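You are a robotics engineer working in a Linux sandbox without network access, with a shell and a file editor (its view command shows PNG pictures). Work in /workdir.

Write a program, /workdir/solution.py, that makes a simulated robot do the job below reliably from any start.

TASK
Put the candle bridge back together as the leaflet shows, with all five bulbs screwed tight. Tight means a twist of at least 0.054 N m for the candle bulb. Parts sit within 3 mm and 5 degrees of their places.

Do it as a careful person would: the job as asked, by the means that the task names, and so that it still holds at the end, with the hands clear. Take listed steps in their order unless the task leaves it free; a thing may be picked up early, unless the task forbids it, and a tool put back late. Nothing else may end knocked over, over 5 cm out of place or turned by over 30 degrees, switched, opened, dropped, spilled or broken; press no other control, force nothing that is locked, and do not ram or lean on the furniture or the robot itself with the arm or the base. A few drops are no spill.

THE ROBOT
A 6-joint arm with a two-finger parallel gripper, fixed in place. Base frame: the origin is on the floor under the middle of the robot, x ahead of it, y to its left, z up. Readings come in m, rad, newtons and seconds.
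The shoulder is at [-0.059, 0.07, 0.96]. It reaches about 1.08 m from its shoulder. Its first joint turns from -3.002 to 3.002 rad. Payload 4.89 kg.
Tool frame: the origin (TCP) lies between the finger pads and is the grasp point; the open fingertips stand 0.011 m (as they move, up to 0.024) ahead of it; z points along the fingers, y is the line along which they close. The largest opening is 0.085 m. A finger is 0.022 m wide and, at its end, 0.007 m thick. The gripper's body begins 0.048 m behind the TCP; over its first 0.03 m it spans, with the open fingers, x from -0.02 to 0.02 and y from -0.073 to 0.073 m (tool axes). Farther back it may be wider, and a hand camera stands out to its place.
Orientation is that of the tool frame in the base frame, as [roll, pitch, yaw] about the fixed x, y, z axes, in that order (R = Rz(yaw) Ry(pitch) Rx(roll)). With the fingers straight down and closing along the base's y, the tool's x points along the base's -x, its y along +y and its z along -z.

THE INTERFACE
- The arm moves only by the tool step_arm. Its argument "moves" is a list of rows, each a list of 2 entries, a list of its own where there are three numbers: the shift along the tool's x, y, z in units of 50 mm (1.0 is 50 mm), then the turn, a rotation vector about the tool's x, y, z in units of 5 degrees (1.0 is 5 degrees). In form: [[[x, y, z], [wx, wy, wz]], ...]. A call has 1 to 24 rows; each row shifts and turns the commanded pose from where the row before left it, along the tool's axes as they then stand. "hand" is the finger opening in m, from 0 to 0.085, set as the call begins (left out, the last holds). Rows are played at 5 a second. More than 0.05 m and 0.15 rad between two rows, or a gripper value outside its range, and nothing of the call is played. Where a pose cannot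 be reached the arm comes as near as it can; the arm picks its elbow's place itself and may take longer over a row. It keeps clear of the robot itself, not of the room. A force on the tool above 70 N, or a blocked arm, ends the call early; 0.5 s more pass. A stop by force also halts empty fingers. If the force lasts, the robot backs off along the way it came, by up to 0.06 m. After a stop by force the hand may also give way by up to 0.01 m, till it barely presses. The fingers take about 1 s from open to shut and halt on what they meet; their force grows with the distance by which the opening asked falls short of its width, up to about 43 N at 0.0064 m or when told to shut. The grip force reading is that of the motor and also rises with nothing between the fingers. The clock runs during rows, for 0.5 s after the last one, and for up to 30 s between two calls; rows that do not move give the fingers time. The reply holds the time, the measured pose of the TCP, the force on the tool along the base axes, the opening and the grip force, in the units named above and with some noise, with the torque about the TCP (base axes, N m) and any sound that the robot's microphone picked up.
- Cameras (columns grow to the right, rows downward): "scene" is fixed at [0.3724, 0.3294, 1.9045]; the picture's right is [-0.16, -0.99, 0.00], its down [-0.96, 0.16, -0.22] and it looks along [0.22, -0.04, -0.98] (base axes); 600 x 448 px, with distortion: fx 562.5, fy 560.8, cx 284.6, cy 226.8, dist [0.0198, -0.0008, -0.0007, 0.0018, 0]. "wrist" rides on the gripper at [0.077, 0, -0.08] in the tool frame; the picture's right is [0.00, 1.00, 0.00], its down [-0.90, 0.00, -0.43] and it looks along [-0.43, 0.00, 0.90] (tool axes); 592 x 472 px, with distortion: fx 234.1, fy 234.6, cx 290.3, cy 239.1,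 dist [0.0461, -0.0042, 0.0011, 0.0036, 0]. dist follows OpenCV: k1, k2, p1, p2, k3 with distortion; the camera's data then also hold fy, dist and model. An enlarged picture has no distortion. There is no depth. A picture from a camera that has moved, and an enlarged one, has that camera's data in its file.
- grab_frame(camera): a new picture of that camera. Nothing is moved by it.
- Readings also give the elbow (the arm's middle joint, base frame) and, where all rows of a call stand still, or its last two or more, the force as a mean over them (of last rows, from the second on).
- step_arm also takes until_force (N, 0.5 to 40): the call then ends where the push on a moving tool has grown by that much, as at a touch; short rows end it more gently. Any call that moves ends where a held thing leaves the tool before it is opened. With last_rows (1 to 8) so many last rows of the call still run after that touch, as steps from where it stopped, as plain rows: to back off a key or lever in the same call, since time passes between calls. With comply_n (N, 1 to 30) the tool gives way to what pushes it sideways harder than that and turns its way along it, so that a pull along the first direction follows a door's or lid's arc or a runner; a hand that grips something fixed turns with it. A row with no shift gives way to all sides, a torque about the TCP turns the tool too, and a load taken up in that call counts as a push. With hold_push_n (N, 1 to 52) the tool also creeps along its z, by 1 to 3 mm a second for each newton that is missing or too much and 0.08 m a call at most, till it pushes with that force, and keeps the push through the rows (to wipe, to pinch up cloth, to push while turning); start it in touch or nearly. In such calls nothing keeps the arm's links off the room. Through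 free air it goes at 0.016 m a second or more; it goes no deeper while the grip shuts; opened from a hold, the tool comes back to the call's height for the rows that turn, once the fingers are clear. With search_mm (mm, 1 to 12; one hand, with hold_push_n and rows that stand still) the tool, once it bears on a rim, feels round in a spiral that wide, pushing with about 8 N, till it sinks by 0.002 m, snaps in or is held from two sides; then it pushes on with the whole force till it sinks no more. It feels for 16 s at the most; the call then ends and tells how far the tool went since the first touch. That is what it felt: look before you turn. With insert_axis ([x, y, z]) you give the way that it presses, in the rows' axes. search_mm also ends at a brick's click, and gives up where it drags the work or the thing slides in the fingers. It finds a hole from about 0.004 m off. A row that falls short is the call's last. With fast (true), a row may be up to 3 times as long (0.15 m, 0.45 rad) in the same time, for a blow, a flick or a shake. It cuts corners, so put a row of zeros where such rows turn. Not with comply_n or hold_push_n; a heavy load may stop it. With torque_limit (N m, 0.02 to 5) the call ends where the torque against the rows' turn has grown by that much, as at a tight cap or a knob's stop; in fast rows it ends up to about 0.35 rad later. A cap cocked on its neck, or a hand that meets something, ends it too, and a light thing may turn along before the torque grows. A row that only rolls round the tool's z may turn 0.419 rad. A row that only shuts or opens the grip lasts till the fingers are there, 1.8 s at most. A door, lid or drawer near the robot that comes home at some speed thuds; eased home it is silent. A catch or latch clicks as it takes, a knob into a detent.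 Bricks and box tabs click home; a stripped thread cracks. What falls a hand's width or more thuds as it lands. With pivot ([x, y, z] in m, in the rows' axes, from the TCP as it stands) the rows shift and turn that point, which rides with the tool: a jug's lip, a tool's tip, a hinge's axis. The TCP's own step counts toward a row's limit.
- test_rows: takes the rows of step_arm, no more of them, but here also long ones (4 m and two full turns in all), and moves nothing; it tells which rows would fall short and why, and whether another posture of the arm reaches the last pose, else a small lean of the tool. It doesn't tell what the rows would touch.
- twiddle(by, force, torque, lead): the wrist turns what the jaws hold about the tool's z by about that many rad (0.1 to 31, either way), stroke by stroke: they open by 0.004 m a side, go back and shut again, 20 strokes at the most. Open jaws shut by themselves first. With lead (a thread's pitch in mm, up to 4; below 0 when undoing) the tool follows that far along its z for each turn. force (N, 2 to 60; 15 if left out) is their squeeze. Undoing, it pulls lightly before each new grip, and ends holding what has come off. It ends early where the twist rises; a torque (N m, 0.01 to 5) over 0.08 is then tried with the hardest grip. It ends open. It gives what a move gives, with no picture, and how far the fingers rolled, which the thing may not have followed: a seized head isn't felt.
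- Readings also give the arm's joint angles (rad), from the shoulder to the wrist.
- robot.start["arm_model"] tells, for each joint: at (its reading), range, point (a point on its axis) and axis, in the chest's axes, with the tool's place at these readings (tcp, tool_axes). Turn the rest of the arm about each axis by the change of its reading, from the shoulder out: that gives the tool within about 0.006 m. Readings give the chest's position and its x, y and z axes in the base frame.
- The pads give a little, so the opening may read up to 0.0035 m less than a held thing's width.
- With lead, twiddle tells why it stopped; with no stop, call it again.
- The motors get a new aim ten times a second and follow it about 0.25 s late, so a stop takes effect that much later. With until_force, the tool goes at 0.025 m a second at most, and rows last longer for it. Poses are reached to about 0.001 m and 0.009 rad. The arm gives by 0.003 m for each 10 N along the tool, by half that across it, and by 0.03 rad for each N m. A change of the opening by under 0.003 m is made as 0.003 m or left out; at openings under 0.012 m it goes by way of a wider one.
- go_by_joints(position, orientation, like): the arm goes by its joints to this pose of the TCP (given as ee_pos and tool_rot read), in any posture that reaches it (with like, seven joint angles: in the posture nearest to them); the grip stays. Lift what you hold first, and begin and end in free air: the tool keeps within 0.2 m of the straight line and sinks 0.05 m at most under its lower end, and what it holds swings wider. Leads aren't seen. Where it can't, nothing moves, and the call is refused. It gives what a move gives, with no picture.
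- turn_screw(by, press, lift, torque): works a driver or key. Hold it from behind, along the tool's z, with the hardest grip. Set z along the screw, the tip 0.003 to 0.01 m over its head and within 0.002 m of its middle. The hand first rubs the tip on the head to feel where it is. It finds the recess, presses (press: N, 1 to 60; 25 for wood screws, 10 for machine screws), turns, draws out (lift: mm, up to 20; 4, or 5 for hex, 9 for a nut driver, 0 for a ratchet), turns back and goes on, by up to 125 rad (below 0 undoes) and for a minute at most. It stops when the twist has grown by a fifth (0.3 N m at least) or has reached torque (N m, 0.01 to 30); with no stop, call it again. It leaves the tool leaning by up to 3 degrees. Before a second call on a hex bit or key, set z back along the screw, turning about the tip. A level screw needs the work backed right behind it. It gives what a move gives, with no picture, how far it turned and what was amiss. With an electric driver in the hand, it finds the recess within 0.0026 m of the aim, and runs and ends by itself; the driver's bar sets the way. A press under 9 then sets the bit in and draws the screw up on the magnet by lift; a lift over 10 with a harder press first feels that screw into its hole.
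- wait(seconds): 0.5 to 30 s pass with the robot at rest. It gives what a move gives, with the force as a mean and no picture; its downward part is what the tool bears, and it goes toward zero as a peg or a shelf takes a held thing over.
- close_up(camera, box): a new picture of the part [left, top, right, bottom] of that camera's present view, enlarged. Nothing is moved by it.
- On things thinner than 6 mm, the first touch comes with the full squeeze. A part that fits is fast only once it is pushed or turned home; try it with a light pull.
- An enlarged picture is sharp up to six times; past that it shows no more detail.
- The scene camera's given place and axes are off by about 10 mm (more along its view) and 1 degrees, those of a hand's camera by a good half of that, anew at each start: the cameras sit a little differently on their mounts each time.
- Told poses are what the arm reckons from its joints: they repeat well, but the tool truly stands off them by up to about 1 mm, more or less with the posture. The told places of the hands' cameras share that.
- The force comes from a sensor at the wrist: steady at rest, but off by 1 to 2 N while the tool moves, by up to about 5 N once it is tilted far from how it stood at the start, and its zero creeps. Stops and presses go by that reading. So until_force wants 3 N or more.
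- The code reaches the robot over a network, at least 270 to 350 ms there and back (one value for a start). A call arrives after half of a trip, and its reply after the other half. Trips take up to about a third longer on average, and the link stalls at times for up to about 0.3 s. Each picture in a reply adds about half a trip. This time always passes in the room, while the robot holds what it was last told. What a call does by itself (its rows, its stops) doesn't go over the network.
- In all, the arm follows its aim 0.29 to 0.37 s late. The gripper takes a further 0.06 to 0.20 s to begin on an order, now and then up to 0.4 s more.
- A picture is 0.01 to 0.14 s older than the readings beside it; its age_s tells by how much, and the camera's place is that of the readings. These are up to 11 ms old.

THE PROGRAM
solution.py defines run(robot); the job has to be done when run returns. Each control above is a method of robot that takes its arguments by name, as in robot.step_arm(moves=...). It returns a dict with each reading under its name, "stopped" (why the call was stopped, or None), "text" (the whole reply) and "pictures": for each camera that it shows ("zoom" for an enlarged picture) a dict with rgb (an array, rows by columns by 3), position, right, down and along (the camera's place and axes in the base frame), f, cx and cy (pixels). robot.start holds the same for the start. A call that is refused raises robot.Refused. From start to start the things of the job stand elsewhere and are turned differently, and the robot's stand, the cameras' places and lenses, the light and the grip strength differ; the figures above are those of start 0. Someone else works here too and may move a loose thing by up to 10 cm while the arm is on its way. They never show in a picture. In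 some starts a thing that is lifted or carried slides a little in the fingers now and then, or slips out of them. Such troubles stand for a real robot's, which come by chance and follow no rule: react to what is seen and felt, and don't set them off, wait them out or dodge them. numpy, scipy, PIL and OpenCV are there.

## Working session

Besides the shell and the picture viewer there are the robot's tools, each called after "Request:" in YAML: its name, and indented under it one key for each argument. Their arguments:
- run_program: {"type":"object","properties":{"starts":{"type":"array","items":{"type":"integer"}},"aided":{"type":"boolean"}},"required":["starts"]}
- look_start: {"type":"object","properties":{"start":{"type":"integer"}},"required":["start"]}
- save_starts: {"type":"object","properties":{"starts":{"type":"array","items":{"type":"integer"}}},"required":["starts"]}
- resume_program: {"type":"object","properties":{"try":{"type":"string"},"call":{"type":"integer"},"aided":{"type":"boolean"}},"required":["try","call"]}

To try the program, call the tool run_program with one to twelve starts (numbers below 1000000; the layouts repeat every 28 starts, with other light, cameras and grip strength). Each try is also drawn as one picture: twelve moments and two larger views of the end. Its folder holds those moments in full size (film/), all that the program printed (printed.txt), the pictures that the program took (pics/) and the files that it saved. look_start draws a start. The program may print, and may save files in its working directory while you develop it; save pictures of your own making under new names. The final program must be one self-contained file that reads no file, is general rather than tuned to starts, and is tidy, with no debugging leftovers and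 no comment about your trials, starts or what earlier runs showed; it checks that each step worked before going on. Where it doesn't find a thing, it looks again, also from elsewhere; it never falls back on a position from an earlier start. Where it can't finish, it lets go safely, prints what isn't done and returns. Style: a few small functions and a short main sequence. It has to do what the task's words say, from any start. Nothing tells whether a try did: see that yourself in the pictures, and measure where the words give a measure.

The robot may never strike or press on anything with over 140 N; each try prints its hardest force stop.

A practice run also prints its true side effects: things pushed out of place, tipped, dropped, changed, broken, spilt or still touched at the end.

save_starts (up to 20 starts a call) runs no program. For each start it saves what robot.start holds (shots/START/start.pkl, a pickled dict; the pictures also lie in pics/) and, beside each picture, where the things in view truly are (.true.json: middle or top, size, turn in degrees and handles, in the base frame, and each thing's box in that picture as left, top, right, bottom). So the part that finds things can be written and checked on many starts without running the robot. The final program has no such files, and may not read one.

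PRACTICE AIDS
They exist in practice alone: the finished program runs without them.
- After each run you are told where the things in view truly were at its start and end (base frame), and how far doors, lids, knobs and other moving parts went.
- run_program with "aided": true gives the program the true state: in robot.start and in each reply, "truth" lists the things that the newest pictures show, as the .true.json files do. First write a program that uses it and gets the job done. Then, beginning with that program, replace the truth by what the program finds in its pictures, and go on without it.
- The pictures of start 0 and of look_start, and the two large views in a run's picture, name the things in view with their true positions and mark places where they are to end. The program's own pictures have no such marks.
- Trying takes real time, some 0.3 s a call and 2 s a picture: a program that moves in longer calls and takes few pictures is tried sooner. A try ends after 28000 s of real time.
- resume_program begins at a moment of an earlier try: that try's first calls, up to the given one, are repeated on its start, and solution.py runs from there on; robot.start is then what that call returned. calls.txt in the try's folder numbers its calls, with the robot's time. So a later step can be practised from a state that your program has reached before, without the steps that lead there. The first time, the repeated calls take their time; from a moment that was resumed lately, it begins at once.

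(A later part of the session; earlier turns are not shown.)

```bash
cd /workdir && ls -la . src tools exp && wc -l src/*.py && cat src/10_base.py src/20_shapes.py
```

```text
.:
total 160
drwxr-xr-x  9 agent agent  4096 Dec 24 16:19 .
drwxr-xr-x 22 root  root   4096 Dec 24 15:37 ..
-rw-r--r--  1 agent agent 59299 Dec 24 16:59 build.py
drwxr-xr-x  2 agent agent  4096 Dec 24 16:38 exp
drwxr-xr-x  2 agent agent  4096 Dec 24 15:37 pics
drwxr-xr-x 49 agent agent  4096 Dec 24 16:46 runs
drwxr-xr-x 30 agent agent  4096 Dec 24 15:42 shots
-rw-r--r--  1 agent agent 60280 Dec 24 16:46 solution.py
drwxr-xr-x  2 agent agent  4096 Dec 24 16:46 src
drwxr-xr-x  3 agent agent  4096 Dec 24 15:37 start0
drwxr-xr-x  2 agent agent  4096 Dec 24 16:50 tools

exp:
total 52
drwxr-xr-x 2 agent agent 4096 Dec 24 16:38 .
drwxr-xr-x 9 agent agent 4096 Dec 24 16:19 ..
-rw-r--r-- 1 agent agent 3042 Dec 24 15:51 base.py
-rw-r--r-- 1 agent agent  850 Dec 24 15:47 e1.py
-rw-r--r-- 1 agent agent 1531 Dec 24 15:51 e2.py
-rw-r--r-- 1 agent agent 1174 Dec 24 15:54 e3.py
-rw-r--r-- 1 agent agent 2246 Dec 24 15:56 e4.py
-rw-r--r-- 1 agent agent  429 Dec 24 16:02 e5.py
-rw-r--r-- 1 agent agent 1002 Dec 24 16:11 e6.py
-rw-r--r-- 1 agent agent  537 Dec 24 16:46 e7.py
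-rw-r--r-- 1 agent agent  756 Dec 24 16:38 e8.py
-rw-r--r-- 1 agent agent 2071 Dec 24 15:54 kin.py
-rw-r--r-- 1 agent agent 1027 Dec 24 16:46 rec.py

src:
total 84
drwxr-xr-x 2 agent agent  4096 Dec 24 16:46 .
drwxr-xr-x 9 agent agent  4096 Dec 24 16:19 ..
-rw-r--r-- 1 agent agent  3219 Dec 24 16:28 10_base.py
-rw-r--r-- 1 agent agent 11808 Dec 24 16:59 20_shapes.py
-rw-r--r-- 1 agent agent  9853 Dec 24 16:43 30_arm.py
-rw-r--r-- 1 agent agent  5643 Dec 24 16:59 40_view.py
-rw-r--r-- 1 agent agent  9097 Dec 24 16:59 50_fit.py
-rw-r--r-- 1 agent agent  4535 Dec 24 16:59 60_scene.py
-rw-r--r-- 1 agent agent  4379 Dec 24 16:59 65_parts.py
-rw-r--r-- 1 agent agent  3892 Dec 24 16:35 70_plan.py
-rw-r--r-- 1 agent agent  6865 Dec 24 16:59 80_job.py

tools:
total 40
drwxr-xr-x 2 agent agent 4096 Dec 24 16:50 .
drwxr-xr-x 9 agent agent 4096 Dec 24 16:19 ..
-rwxr-xr-x 1 agent agent  243 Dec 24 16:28 build.sh
-rw-r--r-- 1 agent agent  495 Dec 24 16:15 data.py
-rw-r--r-- 1 agent agent 1727 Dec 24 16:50 dims.py
-rw-r--r-- 1 agent agent 1733 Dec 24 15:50 geo.py
-rw-r--r-- 1 agent agent   32 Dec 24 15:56 last.sh
-rw-r--r-- 1 agent agent 5425 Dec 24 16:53 lib.py
-rw-r--r-- 1 agent agent  635 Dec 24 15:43 mont.py
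   99 src/10_base.py
  210 src/20_shapes.py
  190 src/30_arm.py
  118 src/40_view.py
  171 src/50_fit.py
   90 src/60_scene.py
   88 src/65_parts.py
   67 src/70_plan.py
  146 src/80_job.py
 1179 total
"""Put the candle bridge together: drip rings, sleeves, bulbs (screwed tight), firs and the toadstool.

Every thing on the table has a shape model. The models are fitted to pictures of the wrist camera, and
grasps and paths are planned against them. Lengths are in m, except in the shape tables (mm).
"""
import itertools
from collections import namedtuple

import cv2
import numpy as np
from scipy.optimize import least_squares
from scipy.spatial.transform import Rotation

MM, DEG = 0.001, np.pi / 180
X, Y, UP = np.eye(3)
RANDOM = np.random.default_rng(1)


class Trouble(Exception):
    """A step did not work; the caller may look again and try anew."""


# ---------------------------------------------------------------- geometry

def dot(a, b):
    return np.einsum('...i,...i->...', a, b)


def length(v):
    return np.sqrt(dot(v, v))


def unit(v):
    return v / np.maximum(length(v), 1e-12)[..., None]


def angle(a, b):
    return np.arccos(np.clip(dot(unit(a), unit(b)), -1, 1))


def heading(yaw, rise=0.0):
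    """Unit vectors of the given compass direction and angle over the horizon."""
    return np.stack(np.broadcast_arrays(np.cos(yaw) * np.cos(rise), np.sin(yaw) * np.cos(rise), np.sin(rise)), -1)


def pose(place=(0, 0, 0), axes=np.eye(3)):
    place = np.asarray(place, float)
    result = np.zeros(np.broadcast_shapes(place.shape[:-1], axes.shape[:-2]) + (4, 4))
    result[..., :3, :3], result[..., :3, 3], result[..., 3, 3] = axes, place, 1
    return result


def turn(vector):
    vector = np.asarray(vector, float)
    return Rotation.from_rotvec(vector.reshape(-1, 3)).as_matrix().reshape(vector.shape + (3,))


def turn_between(a, b):
    """Rotation vector that takes pose a to pose b, in the axes of a."""
    return Rotation.from_matrix(np.swapaxes(a[..., :3, :3], -1, -2) @ b[..., :3, :3]).as_rotvec()


def axes_from(z, towards_x):
    y = unit(np.cross(z, towards_x))
    return np.stack(np.broadcast_arrays(np.cross(y, z), y, z), -1)


def inverse(frame):
    axes = np.swapaxes(frame[..., :3, :3], -1, -2)
    return pose(-np.einsum('...ij,...j->...i', axes, frame[..., :3, 3]), axes)


def carry(frame, points):
    """Points of a frame (or of each of many frames) in the outer frame."""
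    origin = frame[..., None, :3, 3] if frame.ndim > 2 else frame[:3, 3]
    return points @ np.swapaxes(frame[..., :3, :3], -1, -2) + origin


def shifted(frame, by):
    return pose(frame[..., :3, 3] + by, frame[..., :3, :3])


def nudged(frame, change, about):
    """The frame shifted by change[:3] and turned by change[3:] about a point, all in outer axes."""
    rotation = turn(change[..., 3:])
    arm = np.einsum('...ij,...j->...i', rotation, frame[..., :3, 3] - about)
    return pose(about + change[..., :3] + arm, rotation @ frame[..., :3, :3])


def spaced(start, end, step):
    """Middles of the equal pieces, each at most a step long, between two points."""
    start, end = np.atleast_1d(start).astype(float), np.atleast_1d(end).astype(float)
    count = max(1, int(np.ceil(length(end - start) / step)))
    return start + (end - start) * ((np.arange(count) + 0.5) / count)[:, None]


def ramp(values, zero, one):
    return np.clip((values - zero) / (one - zero), 0, 1)


# ---------------------------------------------------------------- shapes

class Box:
    """A cuboid between two corners (mm); the colour is that of its top."""

    def __init__(self, low, high, colour=None, seen=True):
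        self.low, self.high = np.array(low) * MM, np.array(high) * MM
        self.colour, self.seen = colour, seen
        self.hull = np.array(list(itertools.product(*zip(self.low, self.high))))

    def distance(self, points):
        over = np.maximum(self.low - points, points - self.high)
        return length(np.maximum(over, 0)) + np.minimum(over.max(-1), 0)

    def outline(self, eye, step):
        edges = [(a, b) for a, b in itertools.combinations(self.hull, 2) if np.count_nonzero(a - b) == 1]
        lines = [spaced(a, b, step) for a, b in edges]
        return np.vstack(lines), np.vstack([0 * line + unit(b - a) for line, (a, b) in zip(lines, edges)])

    def patches(self):
        xs, ys = (spaced(self.low[k], self.high[k], 0.025)[:, 0] for k in (0, 1))
        points = np.array(list(itertools.product(xs, ys, [self.high[2]])))
        return points, 0 * points + UP * np.prod((self.high - self.low)[:2]) / len(points)


class Lathe:
    """A turned body with an upright axis; the profile (radius, height in mm) runs outward at the bottom.

    The corners of the profile with the given numbers (or else all) are sharp enough to be seen as rims.
    """
    CELL, MARGIN = 0.2 * MM, 20 * MM

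    def __init__(self, profile, colour=None, at=(0, 0, 0), seen=True, sharp=None):
        self.profile, self.at = np.array(profile, float) * MM, np.array(at) * MM
        self.colour, self.seen = colour, seen
        self.sides = list(zip(self.profile, self.profile[1:]))
        self.sharp = range(len(profile)) if sharp is None else sharp
        self.hull = np.vstack([self.circle(r, z, 12)[0] for r, z in self.profile])
        self.low, self.high = self.hull.min(0), self.hull.max(0)
        self.corner = np.array([0, self.profile[:, 1].min() - self.MARGIN])
        size = np.int32((self.profile.max(0) + self.MARGIN - self.corner) / self.CELL)
        solid = np.zeros(size[::-1], np.uint8)
        cv2.fillPoly(solid, [np.int32(np.round((self.profile - self.corner) / self.CELL))], 1)
        outside, inside = (cv2.distanceTransform(mask, cv2.DIST_L2, 5) for mask in (1 - solid, solid))
        self.table = (outside - np.maximum(inside - 1, 0)) * self.CELL

    def circle(self, radius, height, count):
        outward = heading((np.arange(count) + 0.5) * 2 * np.pi / count)
        return self.at + radius * outward + height * UP, outward

    def distance(self, points):
        local = points - self.at
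        cells = (np.stack([np.hypot(local[..., 0], local[..., 1]), local[..., 2]], -1) - self.corner) / self.CELL
        near = np.clip(cells, 0, np.array(self.table.shape[::-1]) - 1)
        column, row = np.moveaxis(np.int32(near + 0.5), -1, 0)
        return self.table[row, column] + length(cells - near) * self.CELL

    def outline(self, eye, step):
        """Points and tangents of the rims and of the lines where the surface turns away from the eye."""
        points, tangents, eye = [], [], eye - self.at
        for k in np.flatnonzero(self.profile[:-1, 0] > 0):
            rim, outward = self.circle(*self.profile[k], max(12, int(2 * np.pi * self.profile[k, 0] / step)))
            before, after = (dot((b - a)[1] * outward - (b - a)[0] * UP, eye + self.at - rim) for a, b in (self.sides[k - 1], self.sides[k]))
            shown = (before * after < 0) | (k in self.sharp)
            points.append(rim[shown])
            tangents.append(np.cross(UP, outward[shown]))
        for a, b in self.sides:
            (r, z), (dr, dz) = spaced(a, b, min(step, 5 * MM)).T, unit(b - a)
            cosine = (r[0] + dr * (eye[2] - z[0]) / dz) / max(np.hypot(*eye[:2]), 1e-6) if dz > 0.1 else 1
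            for side in (-1, 1) if abs(cosine) < 1 and length(b - a) > 1.5 * MM else ():
                outward = heading(np.arctan2(eye[1], eye[0]) + side * np.arccos(cosine))
                points.append(self.at + r[:, None] * outward + z[:, None] * UP)
                tangents.append(np.tile(dr * outward + dz * UP, (len(r), 1)))
        return np.vstack(points), np.vstack(tangents)

    def patches(self):
        """Points of the surface with their normals, which are as long as the patches are large."""
        points, normals = [], []
        for a, b in self.sides:
            stations = spaced(a, b, 7 * MM)
            dr, dz = (b - a) / len(stations)
            for r, z in stations:
                ring, outward = self.circle(r, z, 8 if r < 12 * MM else 14)
                points.append(ring)
                normals.append((dz * outward - dr * UP) * 2 * np.pi * r / len(ring))
        return np.vstack(points), np.vstack(normals)


class Shape:
    """A kind of thing: solid pieces, the holes seen in them, and the coloured skin by which it is found."""

    def __init__(self, name, pieces, holes=(), skin=None, step=3 * MM):
        self.name, self.pieces, self.holes, self.step = name, pieces, holes, step
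        self.hull = np.vstack([piece.hull for piece in pieces])
        self.low, self.high = self.hull.min(0), self.hull.max(0)
        self.middle = (self.low + self.high) / 2
        self.skin = [(piece.colour, *piece.patches()) for piece in skin or pieces if piece.colour]
        self.colour = self.skin[0][0] if self.skin else None

    def distance(self, points, reach):
        """Signed distance of the points from the surface, capped at the reach."""
        result = np.full(len(points), reach)
        near = np.flatnonzero(np.all((points > self.low - reach) & (points < self.high + reach), -1))
        for piece in self.pieces if len(near) else ():
            close = near[np.all((points[near] > piece.low - reach) & (points[near] < piece.high + reach), -1)]
            result[close] = np.minimum(result[close], piece.distance(points[close]))
        return result

    def outline(self, eye):
        lines = [piece.outline(eye, self.step) for piece in [*self.pieces, *self.holes] if piece.seen]
        return np.vstack([points for points, _ in lines]), np.vstack([tangents for _, tangents in lines])


def rod(radius, height, at, **more):
    return Lathe([(0, 0), (radius, 0), (radius, height), (0, height)], at=at, **more)


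def hole(radius, at):
    return Lathe([(radius, 0), (0, 0)], at=at)


RING = Shape('drip ring', [Lathe([(7.05, 0), (13, 0), (19.7, 3), (19.7, 12), (17.7, 12), (17.7, 7), (11, 4), (7.05, 4),
                                  (7.05, 0)], sharp=[3, 4, 7])],
             skin=[Lathe([(7, 1), (19.7, 3), (19.7, 12), (7, 9)], 'brass')])
SLEEVE = Shape('candle sleeve', [Lathe([(8, 0), (9.22, 0), (9.22, 59.5), (8, 59.5), (7, 58.5), (7, 1), (8, 0)],
                                       sharp=[1, 2, 4, 5])],
               skin=[Lathe([(7, 0), (9.2, 0), (9.2, 59.5), (7, 59.5)], 'cream')])
BULB = Shape('candle bulb', [Lathe([(0, 0), (1.9, 0), (4.35, 2.5), (4.35, 10.3), (6.85, 10.3), (7.57, 13), (7.6, 24),
                                    (6.6, 31), (5, 39), (1.15, 50.4), (0, 50.4)], sharp=[4])],
             skin=[Lathe([(0, 10.3), (7.5, 11), (7.6, 24), (5, 39), (1.2, 50.4)], 'white'),
                   Lathe([(0, 0), (4.35, 2), (4.35, 10.3)], 'brass')])
FIR = Shape('fir tree', [Lathe([(0, 0), (4, 0), (4, 12), (10, 12), (10, 26), (15.9, 26), (15.9, 30.9), (10.2, 42),
                                (13.45, 42), (13.45, 46.9), (7.9, 57), (9.95, 57), (9.95, 61.9), (1, 75), (0, 75)],
                               sharp=[1, 3, 5])],
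            skin=[Lathe([(10, 26), (15.9, 26), (15.5, 31), (12, 47), (9, 62), (1, 75)], 'green')])
TOADSTOOL = Shape('toadstool', [Lathe([(0, 0), (4, 0), (4, 12), (9.6, 12), (8.55, 36), (16.95, 36), (16.95, 44.5),
                                       (13.5, 50), (8.7, 54), (4, 56), (0, 56)], sharp=[1, 3, 5])],
                  skin=[Lathe([(8.5, 36), (17, 36), (17, 44.5), (13.5, 50), (4, 56), (0, 56)], 'red'),
                        Lathe([(4, 12), (9.6, 12), (9.3, 20)], 'white')])

POSTS = [(-140, 30, 108.8), (140, 30, 108.8), (-70, 30, 135.8), (70, 30, 135.8), (0, 30, 162.8)]
BRIDGE_HOLES = [(-105, -32, 20), (105, -32, 20), (0, -32, 20)]
BRIDGE_MARKS = np.array([*POSTS, *BRIDGE_HOLES]) * MM
POST_LENGTH = 64
BRIDGE_BLOCKS = [Box((x - 34.5, 8.5, z - 88), (x + 34.5, 51.5, z - POST_LENGTH), 'red') for x, _, z in POSTS]
BRIDGE = Shape('candle bridge',
               [Box((-175, -58, 3), (175, 58, 20), 'wood'), *BRIDGE_BLOCKS,
                *[rod(6.5, POST_LENGTH, (x, y, z - POST_LENGTH)) for x, y, z in POSTS]],
               holes=[hole(4.1, at) for at in BRIDGE_HOLES] + [hole(4.9, at) for at in POSTS],
               skin=[*BRIDGE_BLOCKS, Box((-175, -58, 0), (175, 0, 20), 'wood')], step=10 * MM)
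PEG_BOARD = Shape('peg board', [Box((-75, -140, 0), (75, 140, 12), 'wood'),
                                *[rod(6.25, 13, (-42, y, 12), colour='wood') for y in range(-110, 111, 55)]], step=10 * MM)
HOLE_BOARD = Shape('hole board', [Box((-75, -140, 0), (75, 140, 22), 'wood')],
                   holes=[hole(5.25, (-40, y, 22)) for y in range(-110, 111, 55)]
                   + [hole(4.5, (35, y, 22)) for y in (-90, 0, 90)], step=10 * MM)
VALVE_RACK = Shape('valve rack', [Box((-90, -150, 0), (90, 150, 24), 'wood'), Box((6, -122, 24), (34, -102, 44)),
                                  *[rod(19, top - 24, (x, y, 24), seen=False) for x in (-62, 0, 62)
                                    for y, top in ((-34, 82), (38, 95), (113, 113))]], step=10 * MM)
LEAFLET = Shape('leaflet', [Box((-210, 0, -3), (210, 301, 0))], step=15 * MM,
                skin=[*[Box((x - 38, y, -1), (x + 38, y + 22, 0), 'print') for x in (-150, -50, 50, 150) for y in (48, 173)],
                      *[Box((-200, y, -1), (200, y + 20, 0), 'paper') for y in (115, 235)]])
LEAFLET_SLOPE = 60.4 * DEG
TABLE = Shape('table', [Box((0, 0, -30), (2400, 700, 0))], step=15 * MM)
SURROUNDINGS = Shape('wall and radio', [Box((-500, -1000, -700), (0, 1500, 1500)), Box((1175, 130, 0), (1800, 420, 140)),
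                                        Box((1140, 430, 0), (1800, 660, 280))])
TABLE_FROM_RACK = pose((-1.052, -0.198, 0))


class Thing:
    """A shape at a pose in the base frame."""

    def __init__(self, shape, frame):
        self.shape, self.pose = shape, frame

    @property
    def middle(self):
        return carry(self.pose, self.shape.middle)

    @property
    def axis(self):
        return self.pose[:3, 2]

    def distance(self, points, reach):
        return self.shape.distance(carry(inverse(self.pose), points), reach)


def distance_to(things, points, reach):
    """Distance of each point from the nearest of the things, capped at the reach."""
    flat = points.reshape(-1, 3)
    result = np.full(len(flat), reach)
    for thing in things:
        corners = carry(thing.pose, thing.shape.hull)
        low, high = corners.min(0) - reach, corners.max(0) + reach
        near = np.flatnonzero((flat[:, 2] < high[2]) & (flat[:, 0] > low[0]) & (flat[:, 0] < high[0])
                              & (flat[:, 1] > low[1]) & (flat[:, 1] < high[1]))
        if len(near):
            result[near] = np.minimum(result[near], thing.distance(flat[near], reach))
    return result.reshape(points.shape[:-1])


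SIGHT_STEPS = np.concatenate([[1, 2, 3.2, 4.6, 6.2, 8, 10, 12.5, 15, 18], np.arange(22, 130, 6), np.arange(130, 320, 10)]) * MM


def in_sight(points, eye, things):
    """Tells for each point whether no thing lies between it and the eye."""
    along = np.minimum(SIGHT_STEPS, length(eye - points)[..., None])
    rays = points[..., None, :] + along[..., None] * unit(eye - points)[..., None, :]
    return np.all(distance_to(things, rays, 5 * MM) > np.minimum(0.025 * along - 0.45 * MM, 3 * MM), -1)
```

```bash
cd /workdir && cat src/30_arm.py src/40_view.py
```

```text
# ---------------------------------------------------------------- the arm's and the hand's geometry

SHOULDER = np.array([0.06, 0, 0.96])
UPPER_ARM, FOREARM, WRIST_SIDE, WRIST_DROP, HAND_LENGTH = 0.425, 0.3922, 0.1337, 0.0998, 0.2421
JOINT_LOW = np.array([-2.9, -1.5, 0.2, -1.1, 0.3, -2.98])
JOINT_HIGH = np.array([2.9, 1.9, 2.7, 4.7, 2.85, 2.98])
WIDE_OPEN = 0.085


def arm_points(joints):
    """Elbow, forearm's end, the two wrist centres, and the tool's pose."""
    q = np.moveaxis(joints, -1, 0)
    left = heading(q[0] + np.pi / 2)
    elbow = SHOULDER + UPPER_ARM * heading(q[0], np.pi / 2 - q[1])
    end = elbow + FOREARM * heading(q[0], np.pi / 2 - q[1] - q[2])
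    drop = heading(q[0], q[3] - q[1] - q[2])
    z = np.cos(q[4])[..., None] * left + np.sin(q[4])[..., None] * np.cross(left, drop)
    x = -np.cos(q[5])[..., None] * drop - np.sin(q[5])[..., None] * np.cross(z, drop)
    inner = end + WRIST_SIDE * left
    outer = inner + WRIST_DROP * drop
    return elbow, end, inner, outer, pose(outer + HAND_LENGTH * z, axes_from(z, x))


def tool_at(joints):
    return arm_points(joints)[-1]


def joints_for(tool):
    """Joint angles (elbow up) for tool poses; NaN where a pose is out of reach."""
    x, z = tool[..., :3, 0], tool[..., :3, 2]
    wrist = tool[..., :3, 3] - HAND_LENGTH * z - SHOULDER
    with np.errstate(invalid='ignore', divide='ignore'):
        swing = np.arctan2(wrist[..., 1], wrist[..., 0]) - np.arcsin(WRIST_SIDE / length(wrist[..., :2]))
        ahead, left = heading(swing), heading(swing + np.pi / 2)
        drop = unit(np.cross(z, left))
        end = wrist - WRIST_DROP * drop
        out, high = dot(end, ahead), end[..., 2]
        bend = np.arccos((out ** 2 + high ** 2 - UPPER_ARM ** 2 - FOREARM ** 2) / (2 * UPPER_ARM * FOREARM))
        lift = np.arctan2(out, high) - np.arctan2(FOREARM * np.sin(bend), UPPER_ARM + FOREARM * np.cos(bend))
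        joints = np.stack([swing, lift, bend, lift + bend + np.arctan2(drop[..., 2], dot(drop, ahead)),
                           angle(z, left), np.arctan2(-dot(x, np.cross(z, drop)), -dot(x, drop))], -1)
        return np.where(np.all((joints > JOINT_LOW) & (joints < JOINT_HIGH), -1)[..., None], joints, np.nan)


def fingertip(opening):
    """How far the fingertips stand ahead of the TCP."""
    return np.sqrt(0.0575 ** 2 - (opening / 2 - 0.0057) ** 2) - 0.033


def hand_boxes(opening):
    """Corners of the boxes that enclose what the wrist camera sees of the hand, in the tool frame."""
    h, t = opening / 2 / MM, fingertip(opening) / MM
    finger = [Box((-11, h, t - 38), (11, h + 7.5, t)), Box((-7, h, t - 38), (7, h + 13, t - 6)),
              Box((-19, 0.75 * h, -70), (19, h + 30, t - 35)), Box((-20, 0, -80), (20, 75, -49))]
    return [box.hull * side for box in finger for side in ([1, 1, 1], [1, -1, 1])]


def finger_spheres(opening):
    """Centres and radii of the spheres and bare points that stand for the two fingers, in the tool frame."""
    h, t = opening / 2 / MM, fingertip(opening) / MM
    grid = itertools.product
    finger = np.array([*grid((-11, -5.5, 0, 5.5, 11), (h, h + 7.5), [t], [0]),
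                       *grid((-11, 11), (h, h + 7.5), t - np.array([5, 10, 16, 22, 29, 36]), [0]),
                       *grid((-7, 0, 7), [h + 3.75], t - np.array([4, 11, 18, 25, 32]), [3.75]),
                       *grid([0], [h + 6.5], t - np.array([12, 19, 26, 33]), [6.5]),
                       *grid((-7, 7), [h + 13], t - np.array([6, 16, 26]), [0])])
    return np.vstack([finger, finger * [1, -1, 1, 1]]) * MM


def hand_spheres(opening):
    """The same for the knuckles, the palm, the hand's body and the camera, with some room to spare."""
    h, t = opening / 2 / MM, fingertip(opening) / MM
    grid = itertools.product
    return MM * np.array([*grid((-9, 9), (-h - 20, -0.75 * h - 12, 0.75 * h + 12, h + 20), [t - 48], [13]),
                          *grid((-3, 3), (-52, -26, 0, 26, 52), (-70, -88), [23]),
                          *grid([0], [0], (-115, -140, -165), [44]), (0, 0, -200, 52),
                          (83, 0, -101, 26), (55, 0, -112, 19), *grid([-43], [0], (-92, -111), [19])])


def room_for_spheres(centres, radii, things, enough):
    return (distance_to(things, centres, enough + radii.max()) - radii).min(-1)


def room_for_hand(tools, opening, things, enough=12 * MM):
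    """Least distance between the hand and the things for each tool pose, up to what is enough."""
    return np.minimum(enough, np.min([room_for_spheres(carry(tools, spheres[:, :3]), spheres[:, 3], things, enough)
                                      for spheres in (finger_spheres(opening), hand_spheres(opening))], 0))


def room_for_arm(joints, things, enough=12 * MM):
    """The same for the arm's links; negative where the arm is folded too tightly or there is no posture."""
    valid = np.isfinite(joints[:, 0])
    elbow, end, inner, outer, tools = arm_points(joints[valid])
    forearm = np.stack([elbow + (end - elbow) * share for share in np.linspace(0, 1, 7)], 1)
    links = np.concatenate([forearm, np.stack([(end + inner) / 2, inner, (inner + outer) / 2, outer], 1)], 1)
    hand = carry(tools, np.array([[0, 0, 0], [0.085, 0, -0.1], [0, 0, -0.1], [0, 0, -HAND_LENGTH]]))
    apart = (length(hand[:, :, None] - forearm[:, None]).min(2) - [0.125, 0.1, 0.125, 0.125]).min(1)
    off_column = length((np.concatenate([hand, links[:, -5:]], 1) - SHOULDER)[..., :2]).min(1) - 0.2
    result = np.full(len(joints), -1.0)
    result[valid] = np.where(np.minimum(apart, off_column) > 0,
                             room_for_spheres(links, np.full(links.shape[1], 0.07), things, enough), -1)
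    return np.minimum(result, enough)


def joint_line(start, end):
    """Postures along a straight line in joint space, close enough together to be played as rows."""
    count = max(1, int(np.abs(end - start).max() / 0.14))
    while True:
        joints = np.linspace(start, end, count + 1)
        tools = tool_at(joints)
        excess = max(length(np.diff(tools[:, :3, 3], axis=0)).max() / 0.044,
                     length(turn_between(tools[:-1], tools[1:])).max() / 0.135)
        if excess <= 1:
            return joints[1:]
        count = int(np.ceil(count * excess))


def straight_line(start, end, step):
    """Tool poses from one pose (left out) to another."""
    rotation, shift = turn_between(start, end), end[:3, 3] - start[:3, 3]
    count = max(1, int(np.ceil(max(length(shift), 0.33 * length(rotation)) / step)))
    shares = np.arange(1, count + 1)[:, None] / count
    return pose(start[:3, 3] + shares * shift, start[:3, :3] @ turn(shares * rotation))


# ---------------------------------------------------------------- talking to the robot

STILL = [[0, 0, 0], [0, 0, 0]]


class Arm:
    """The robot's controls, and its latest readings."""

    def __init__(self, robot):
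        self.robot = robot
        self.read(robot.start)
        self.lens = robot.start['pictures']['wrist']
        self.camera = Camera()
        self.camera_on_tool = inverse(self.tool) @ camera_pose(self.lens)

    def read(self, reply):
        self.tool = pose(reply['ee_pos'], Rotation.from_euler('xyz', reply['tool_rot']).as_matrix())
        self.joints = np.delete(reply['joint angles'], 2)
        self.opening = float(np.clip(reply['gripper_width'], 0, WIDE_OPEN))
        self.force = np.array(reply['ft_force'])
        return reply

    def follow(self, tools, **options):
        """Move through tool poses. Returns why the arm stopped early, or None."""
        while len(tools):
            chain, tools = np.concatenate([self.tool[None], tools[:22]]), tools[22:]
            shifts = (inverse(chain[:-1]) @ chain[1:])[:, :3, 3] / 0.05
            turns = turn_between(chain[:-1], chain[1:]) / (5 * DEG)
            rows = np.stack([shifts, turns], 1).tolist() + [STILL, STILL]
            try:
                reply = self.read(self.robot.step_arm(moves=rows, **options))
            except self.robot.Refused as refusal:
                raise Trouble(f'a move was refused: {refusal}')
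            if reply['stopped']:
                return reply['stopped']
            if length(self.tool[:3, 3] - chain[-1, :3, 3]) > 5 * MM or length(turn_between(self.tool, chain[-1])) > 0.04:
                return 'the arm fell short'
        return None

    def move(self, target, step=0.02, **options):
        return self.follow(straight_line(self.tool, target, step), **options)

    def set_opening(self, opening):
        self.read(self.robot.step_arm(moves=[STILL], hand=float(np.clip(opening, 0, WIDE_OPEN))))

    def rest(self, seconds=0.5):
        return self.read(self.robot.wait(seconds=seconds))

    def look(self, points=None):
        """An enlarged picture of the wrist camera that holds the given points, or else the whole of its view."""
        size = np.array(self.lens['rgb'].shape[1::-1])
        low, high, distance = np.zeros(2), size, 0.5
        if points is not None:
            local = carry(inverse(self.tool @ self.camera_on_tool @ self.camera.correction), points)
            flat = np.clip(local[:, :2] / np.maximum(local[:, 2:], 0.01), -1.3, 1.3)
            pixels = flat * (1 + self.lens['dist'][0] * dot(flat, flat))[:, None] * self.lens['f']
            pixels = np.clip(pixels + [self.lens['cx'], self.lens['cy']], 0, size)
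            half = size / 2 * np.clip((np.ptp(pixels, axis=0) / size).max(), 1 / 6, 1)
            middle = np.clip((pixels.min(0) + pixels.max(0)) / 2, half, size - half)
            low, high, distance = middle - half, middle + half, max(local[:, 2].mean(), 0.1)
        reply = self.robot.close_up(camera='wrist', box=[int(edge) for edge in (*low, *high)])
        picture = reply['pictures']['zoom']
        return View(self.camera, picture, camera_pose(picture) @ inverse(self.camera_on_tool), self.opening, distance)


# ---------------------------------------------------------------- pictures

def colour_map(name, rgb, bulb_size):
    """How much (0 to 1) each pixel looks like the named colour; rgb is given relative to the table's grey."""
    red, green, blue = np.moveaxis(np.log(np.float32(rgb) + 0.04), -1, 0)
    redness, yellowness = red - green, green - blue
    if name == 'wood':
        return ramp(yellowness, 0.12, 0.22) * ramp(redness, 0.03, 0.08) * ramp(redness, 0.5, 0.4)
    if name == 'red':
        return ramp(redness - np.maximum(yellowness, 0), 0.12, 0.28)
    if name == 'print':
        return ramp(red - blue, 0.12, 0.25)
    if name == 'paper':
        return ramp(green, -0.4, 0.4) * ramp(red - blue, 0.25, 0.15)
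    if name == 'green':
        return ramp(redness, -0.1, -0.25) * ramp(yellowness, 0, 0.1)
    if name == 'brass':
        return np.maximum(ramp(yellowness - redness, 0.25, 0.4) * ramp(redness, -0.08, 0), ramp(green, 0.7, 0.85))
    if name == 'cream':
        return (ramp(yellowness, 0.08, 0.14) * ramp(yellowness, 0.5, 0.4) * ramp(green, -0.6, -0.3)
                * ramp(redness, -0.05, 0) * ramp(redness, 0.18, 0.12))
    ground = cv2.morphologyEx(blue, cv2.MORPH_OPEN, np.ones((bulb_size, bulb_size), np.uint8))
    return ramp(blue - ground, 0.08, 0.25) * ramp(yellowness, 0.2, 0.13) * ramp(np.abs(redness), 0.2, 0.12) * ramp(green, -0.5, -0.1)


class Camera:
    """What is learnt about the wrist camera: its true place on its mount and how it shows the table's grey."""

    def __init__(self):
        self.mount, self.grey = np.zeros(6), np.full(3, 90.0)

    @property
    def correction(self):
        return pose(self.mount[:3], turn(self.mount[3:]))


def camera_pose(picture):
    return pose(picture['position'], np.column_stack([picture[axis] for axis in ('right', 'down', 'along')]))


class View:
    """An enlarged picture of the wrist camera, with the hand masked out."""

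    def __init__(self, camera, picture, tool, opening, distance=0.4):
        self.camera, self.tool, self.distance = camera, tool, distance
        self.rgb = np.asarray(picture['rgb'])[..., :3]
        self.focal, self.centre = picture['f'], np.array([picture['cx'], picture['cy']])
        self.told = camera_pose(picture)
        self.smooth = cv2.GaussianBlur(self.rgb.astype(np.float32), (0, 0), 0.8)
        self.colours = {}
        self.free = np.ones(self.rgb.shape[:2], np.float32)
        self.free[self.cover([carry(tool, box) for box in hand_boxes(opening)], 3 * MM) > 0] = 0
        self.hide_behind([])

    @property
    def pose(self):
        return self.told @ self.camera.correction

    @property
    def eye(self):
        return self.pose[:3, 3]

    def project(self, points):
        """Pixels and depths of points of the base frame."""
        local = carry(inverse(self.pose), points)
        depth = np.maximum(local[..., 2], 0.01)
        return self.centre + self.focal * local[..., :2] / depth[..., None], depth

    def rays(self, pixels):
        """Directions of the lines of sight through some pixels, scaled to unit depth."""
        return np.column_stack([(pixels - self.centre) / self.focal, np.ones(len(pixels))]) @ self.pose[:3, :3].T

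    def holds(self, points, border=0):
        pixels, _ = self.project(points)
        return np.all((pixels > border) & (pixels < np.array(self.free.shape[::-1]) - border), -1)

    def hide_behind(self, things):
        """Note for each pixel how deep the camera can see before it meets the hand or one of the things."""
        self.depth = 9 * self.free
        for thing in things:
            eye = carry(inverse(thing.pose), self.eye)
            for piece in thing.shape.pieces:
                rows, columns = np.nonzero(self.cover([carry(thing.pose, piece.hull)]))
                rays = self.rays(np.column_stack([columns, rows])) @ thing.pose[:3, :3] + 1e-9
                entry = np.minimum((piece.low - eye) / rays, (piece.high - eye) / rays).max(1)
                self.depth[rows, columns] = np.minimum(self.depth[rows, columns], entry)

    def cover(self, clouds, margin=0.0):
        """Mask of the convex hulls of some clouds of points."""
        mask = np.zeros(self.rgb.shape[:2], np.uint8)
        for cloud in clouds:
            pixels, depth = self.project(cloud)
            hull = cv2.convexHull(np.int32(np.clip(np.round(pixels), -8000, 8000)))
            cv2.fillConvexPoly(mask, hull, 1)
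            cv2.polylines(mask, [hull], True, 1, int(np.clip(2 * margin * self.focal / depth.max(), 1, 200)))
        return mask

    def silhouette(self, things, margin=0.0, but=None):
        """Mask of the things, without their pieces of one colour."""
        return self.cover([carry(thing.pose, piece.hull) for thing in things for piece in thing.shape.pieces
                           if not but or piece.colour != but], margin)

    def colour(self, name):
        """Map from -1 (not of this colour) over 0 (hidden by the hand) to 1."""
        if name not in self.colours:
            bulb_size = int(24 * MM * self.focal / self.distance) | 1
            self.colours[name] = np.float32(2 * colour_map(name, self.smooth / self.camera.grey, bulb_size) - 1) * self.free
        return self.colours[name]


def sample(image, pixels):
    """Interpolated values of an image; zero outside it."""
    flat = np.float32(pixels.reshape(-1, 2))
    padded = np.vstack([flat, np.zeros((-len(flat) % 1000, 2), np.float32)]).reshape(-1, 1000, 2)
    values = cv2.remap(image, padded, None, cv2.INTER_LINEAR)
    return values.reshape((-1,) + image.shape[2:])[:len(flat)].reshape(pixels.shape[:-1] + image.shape[2:])
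```

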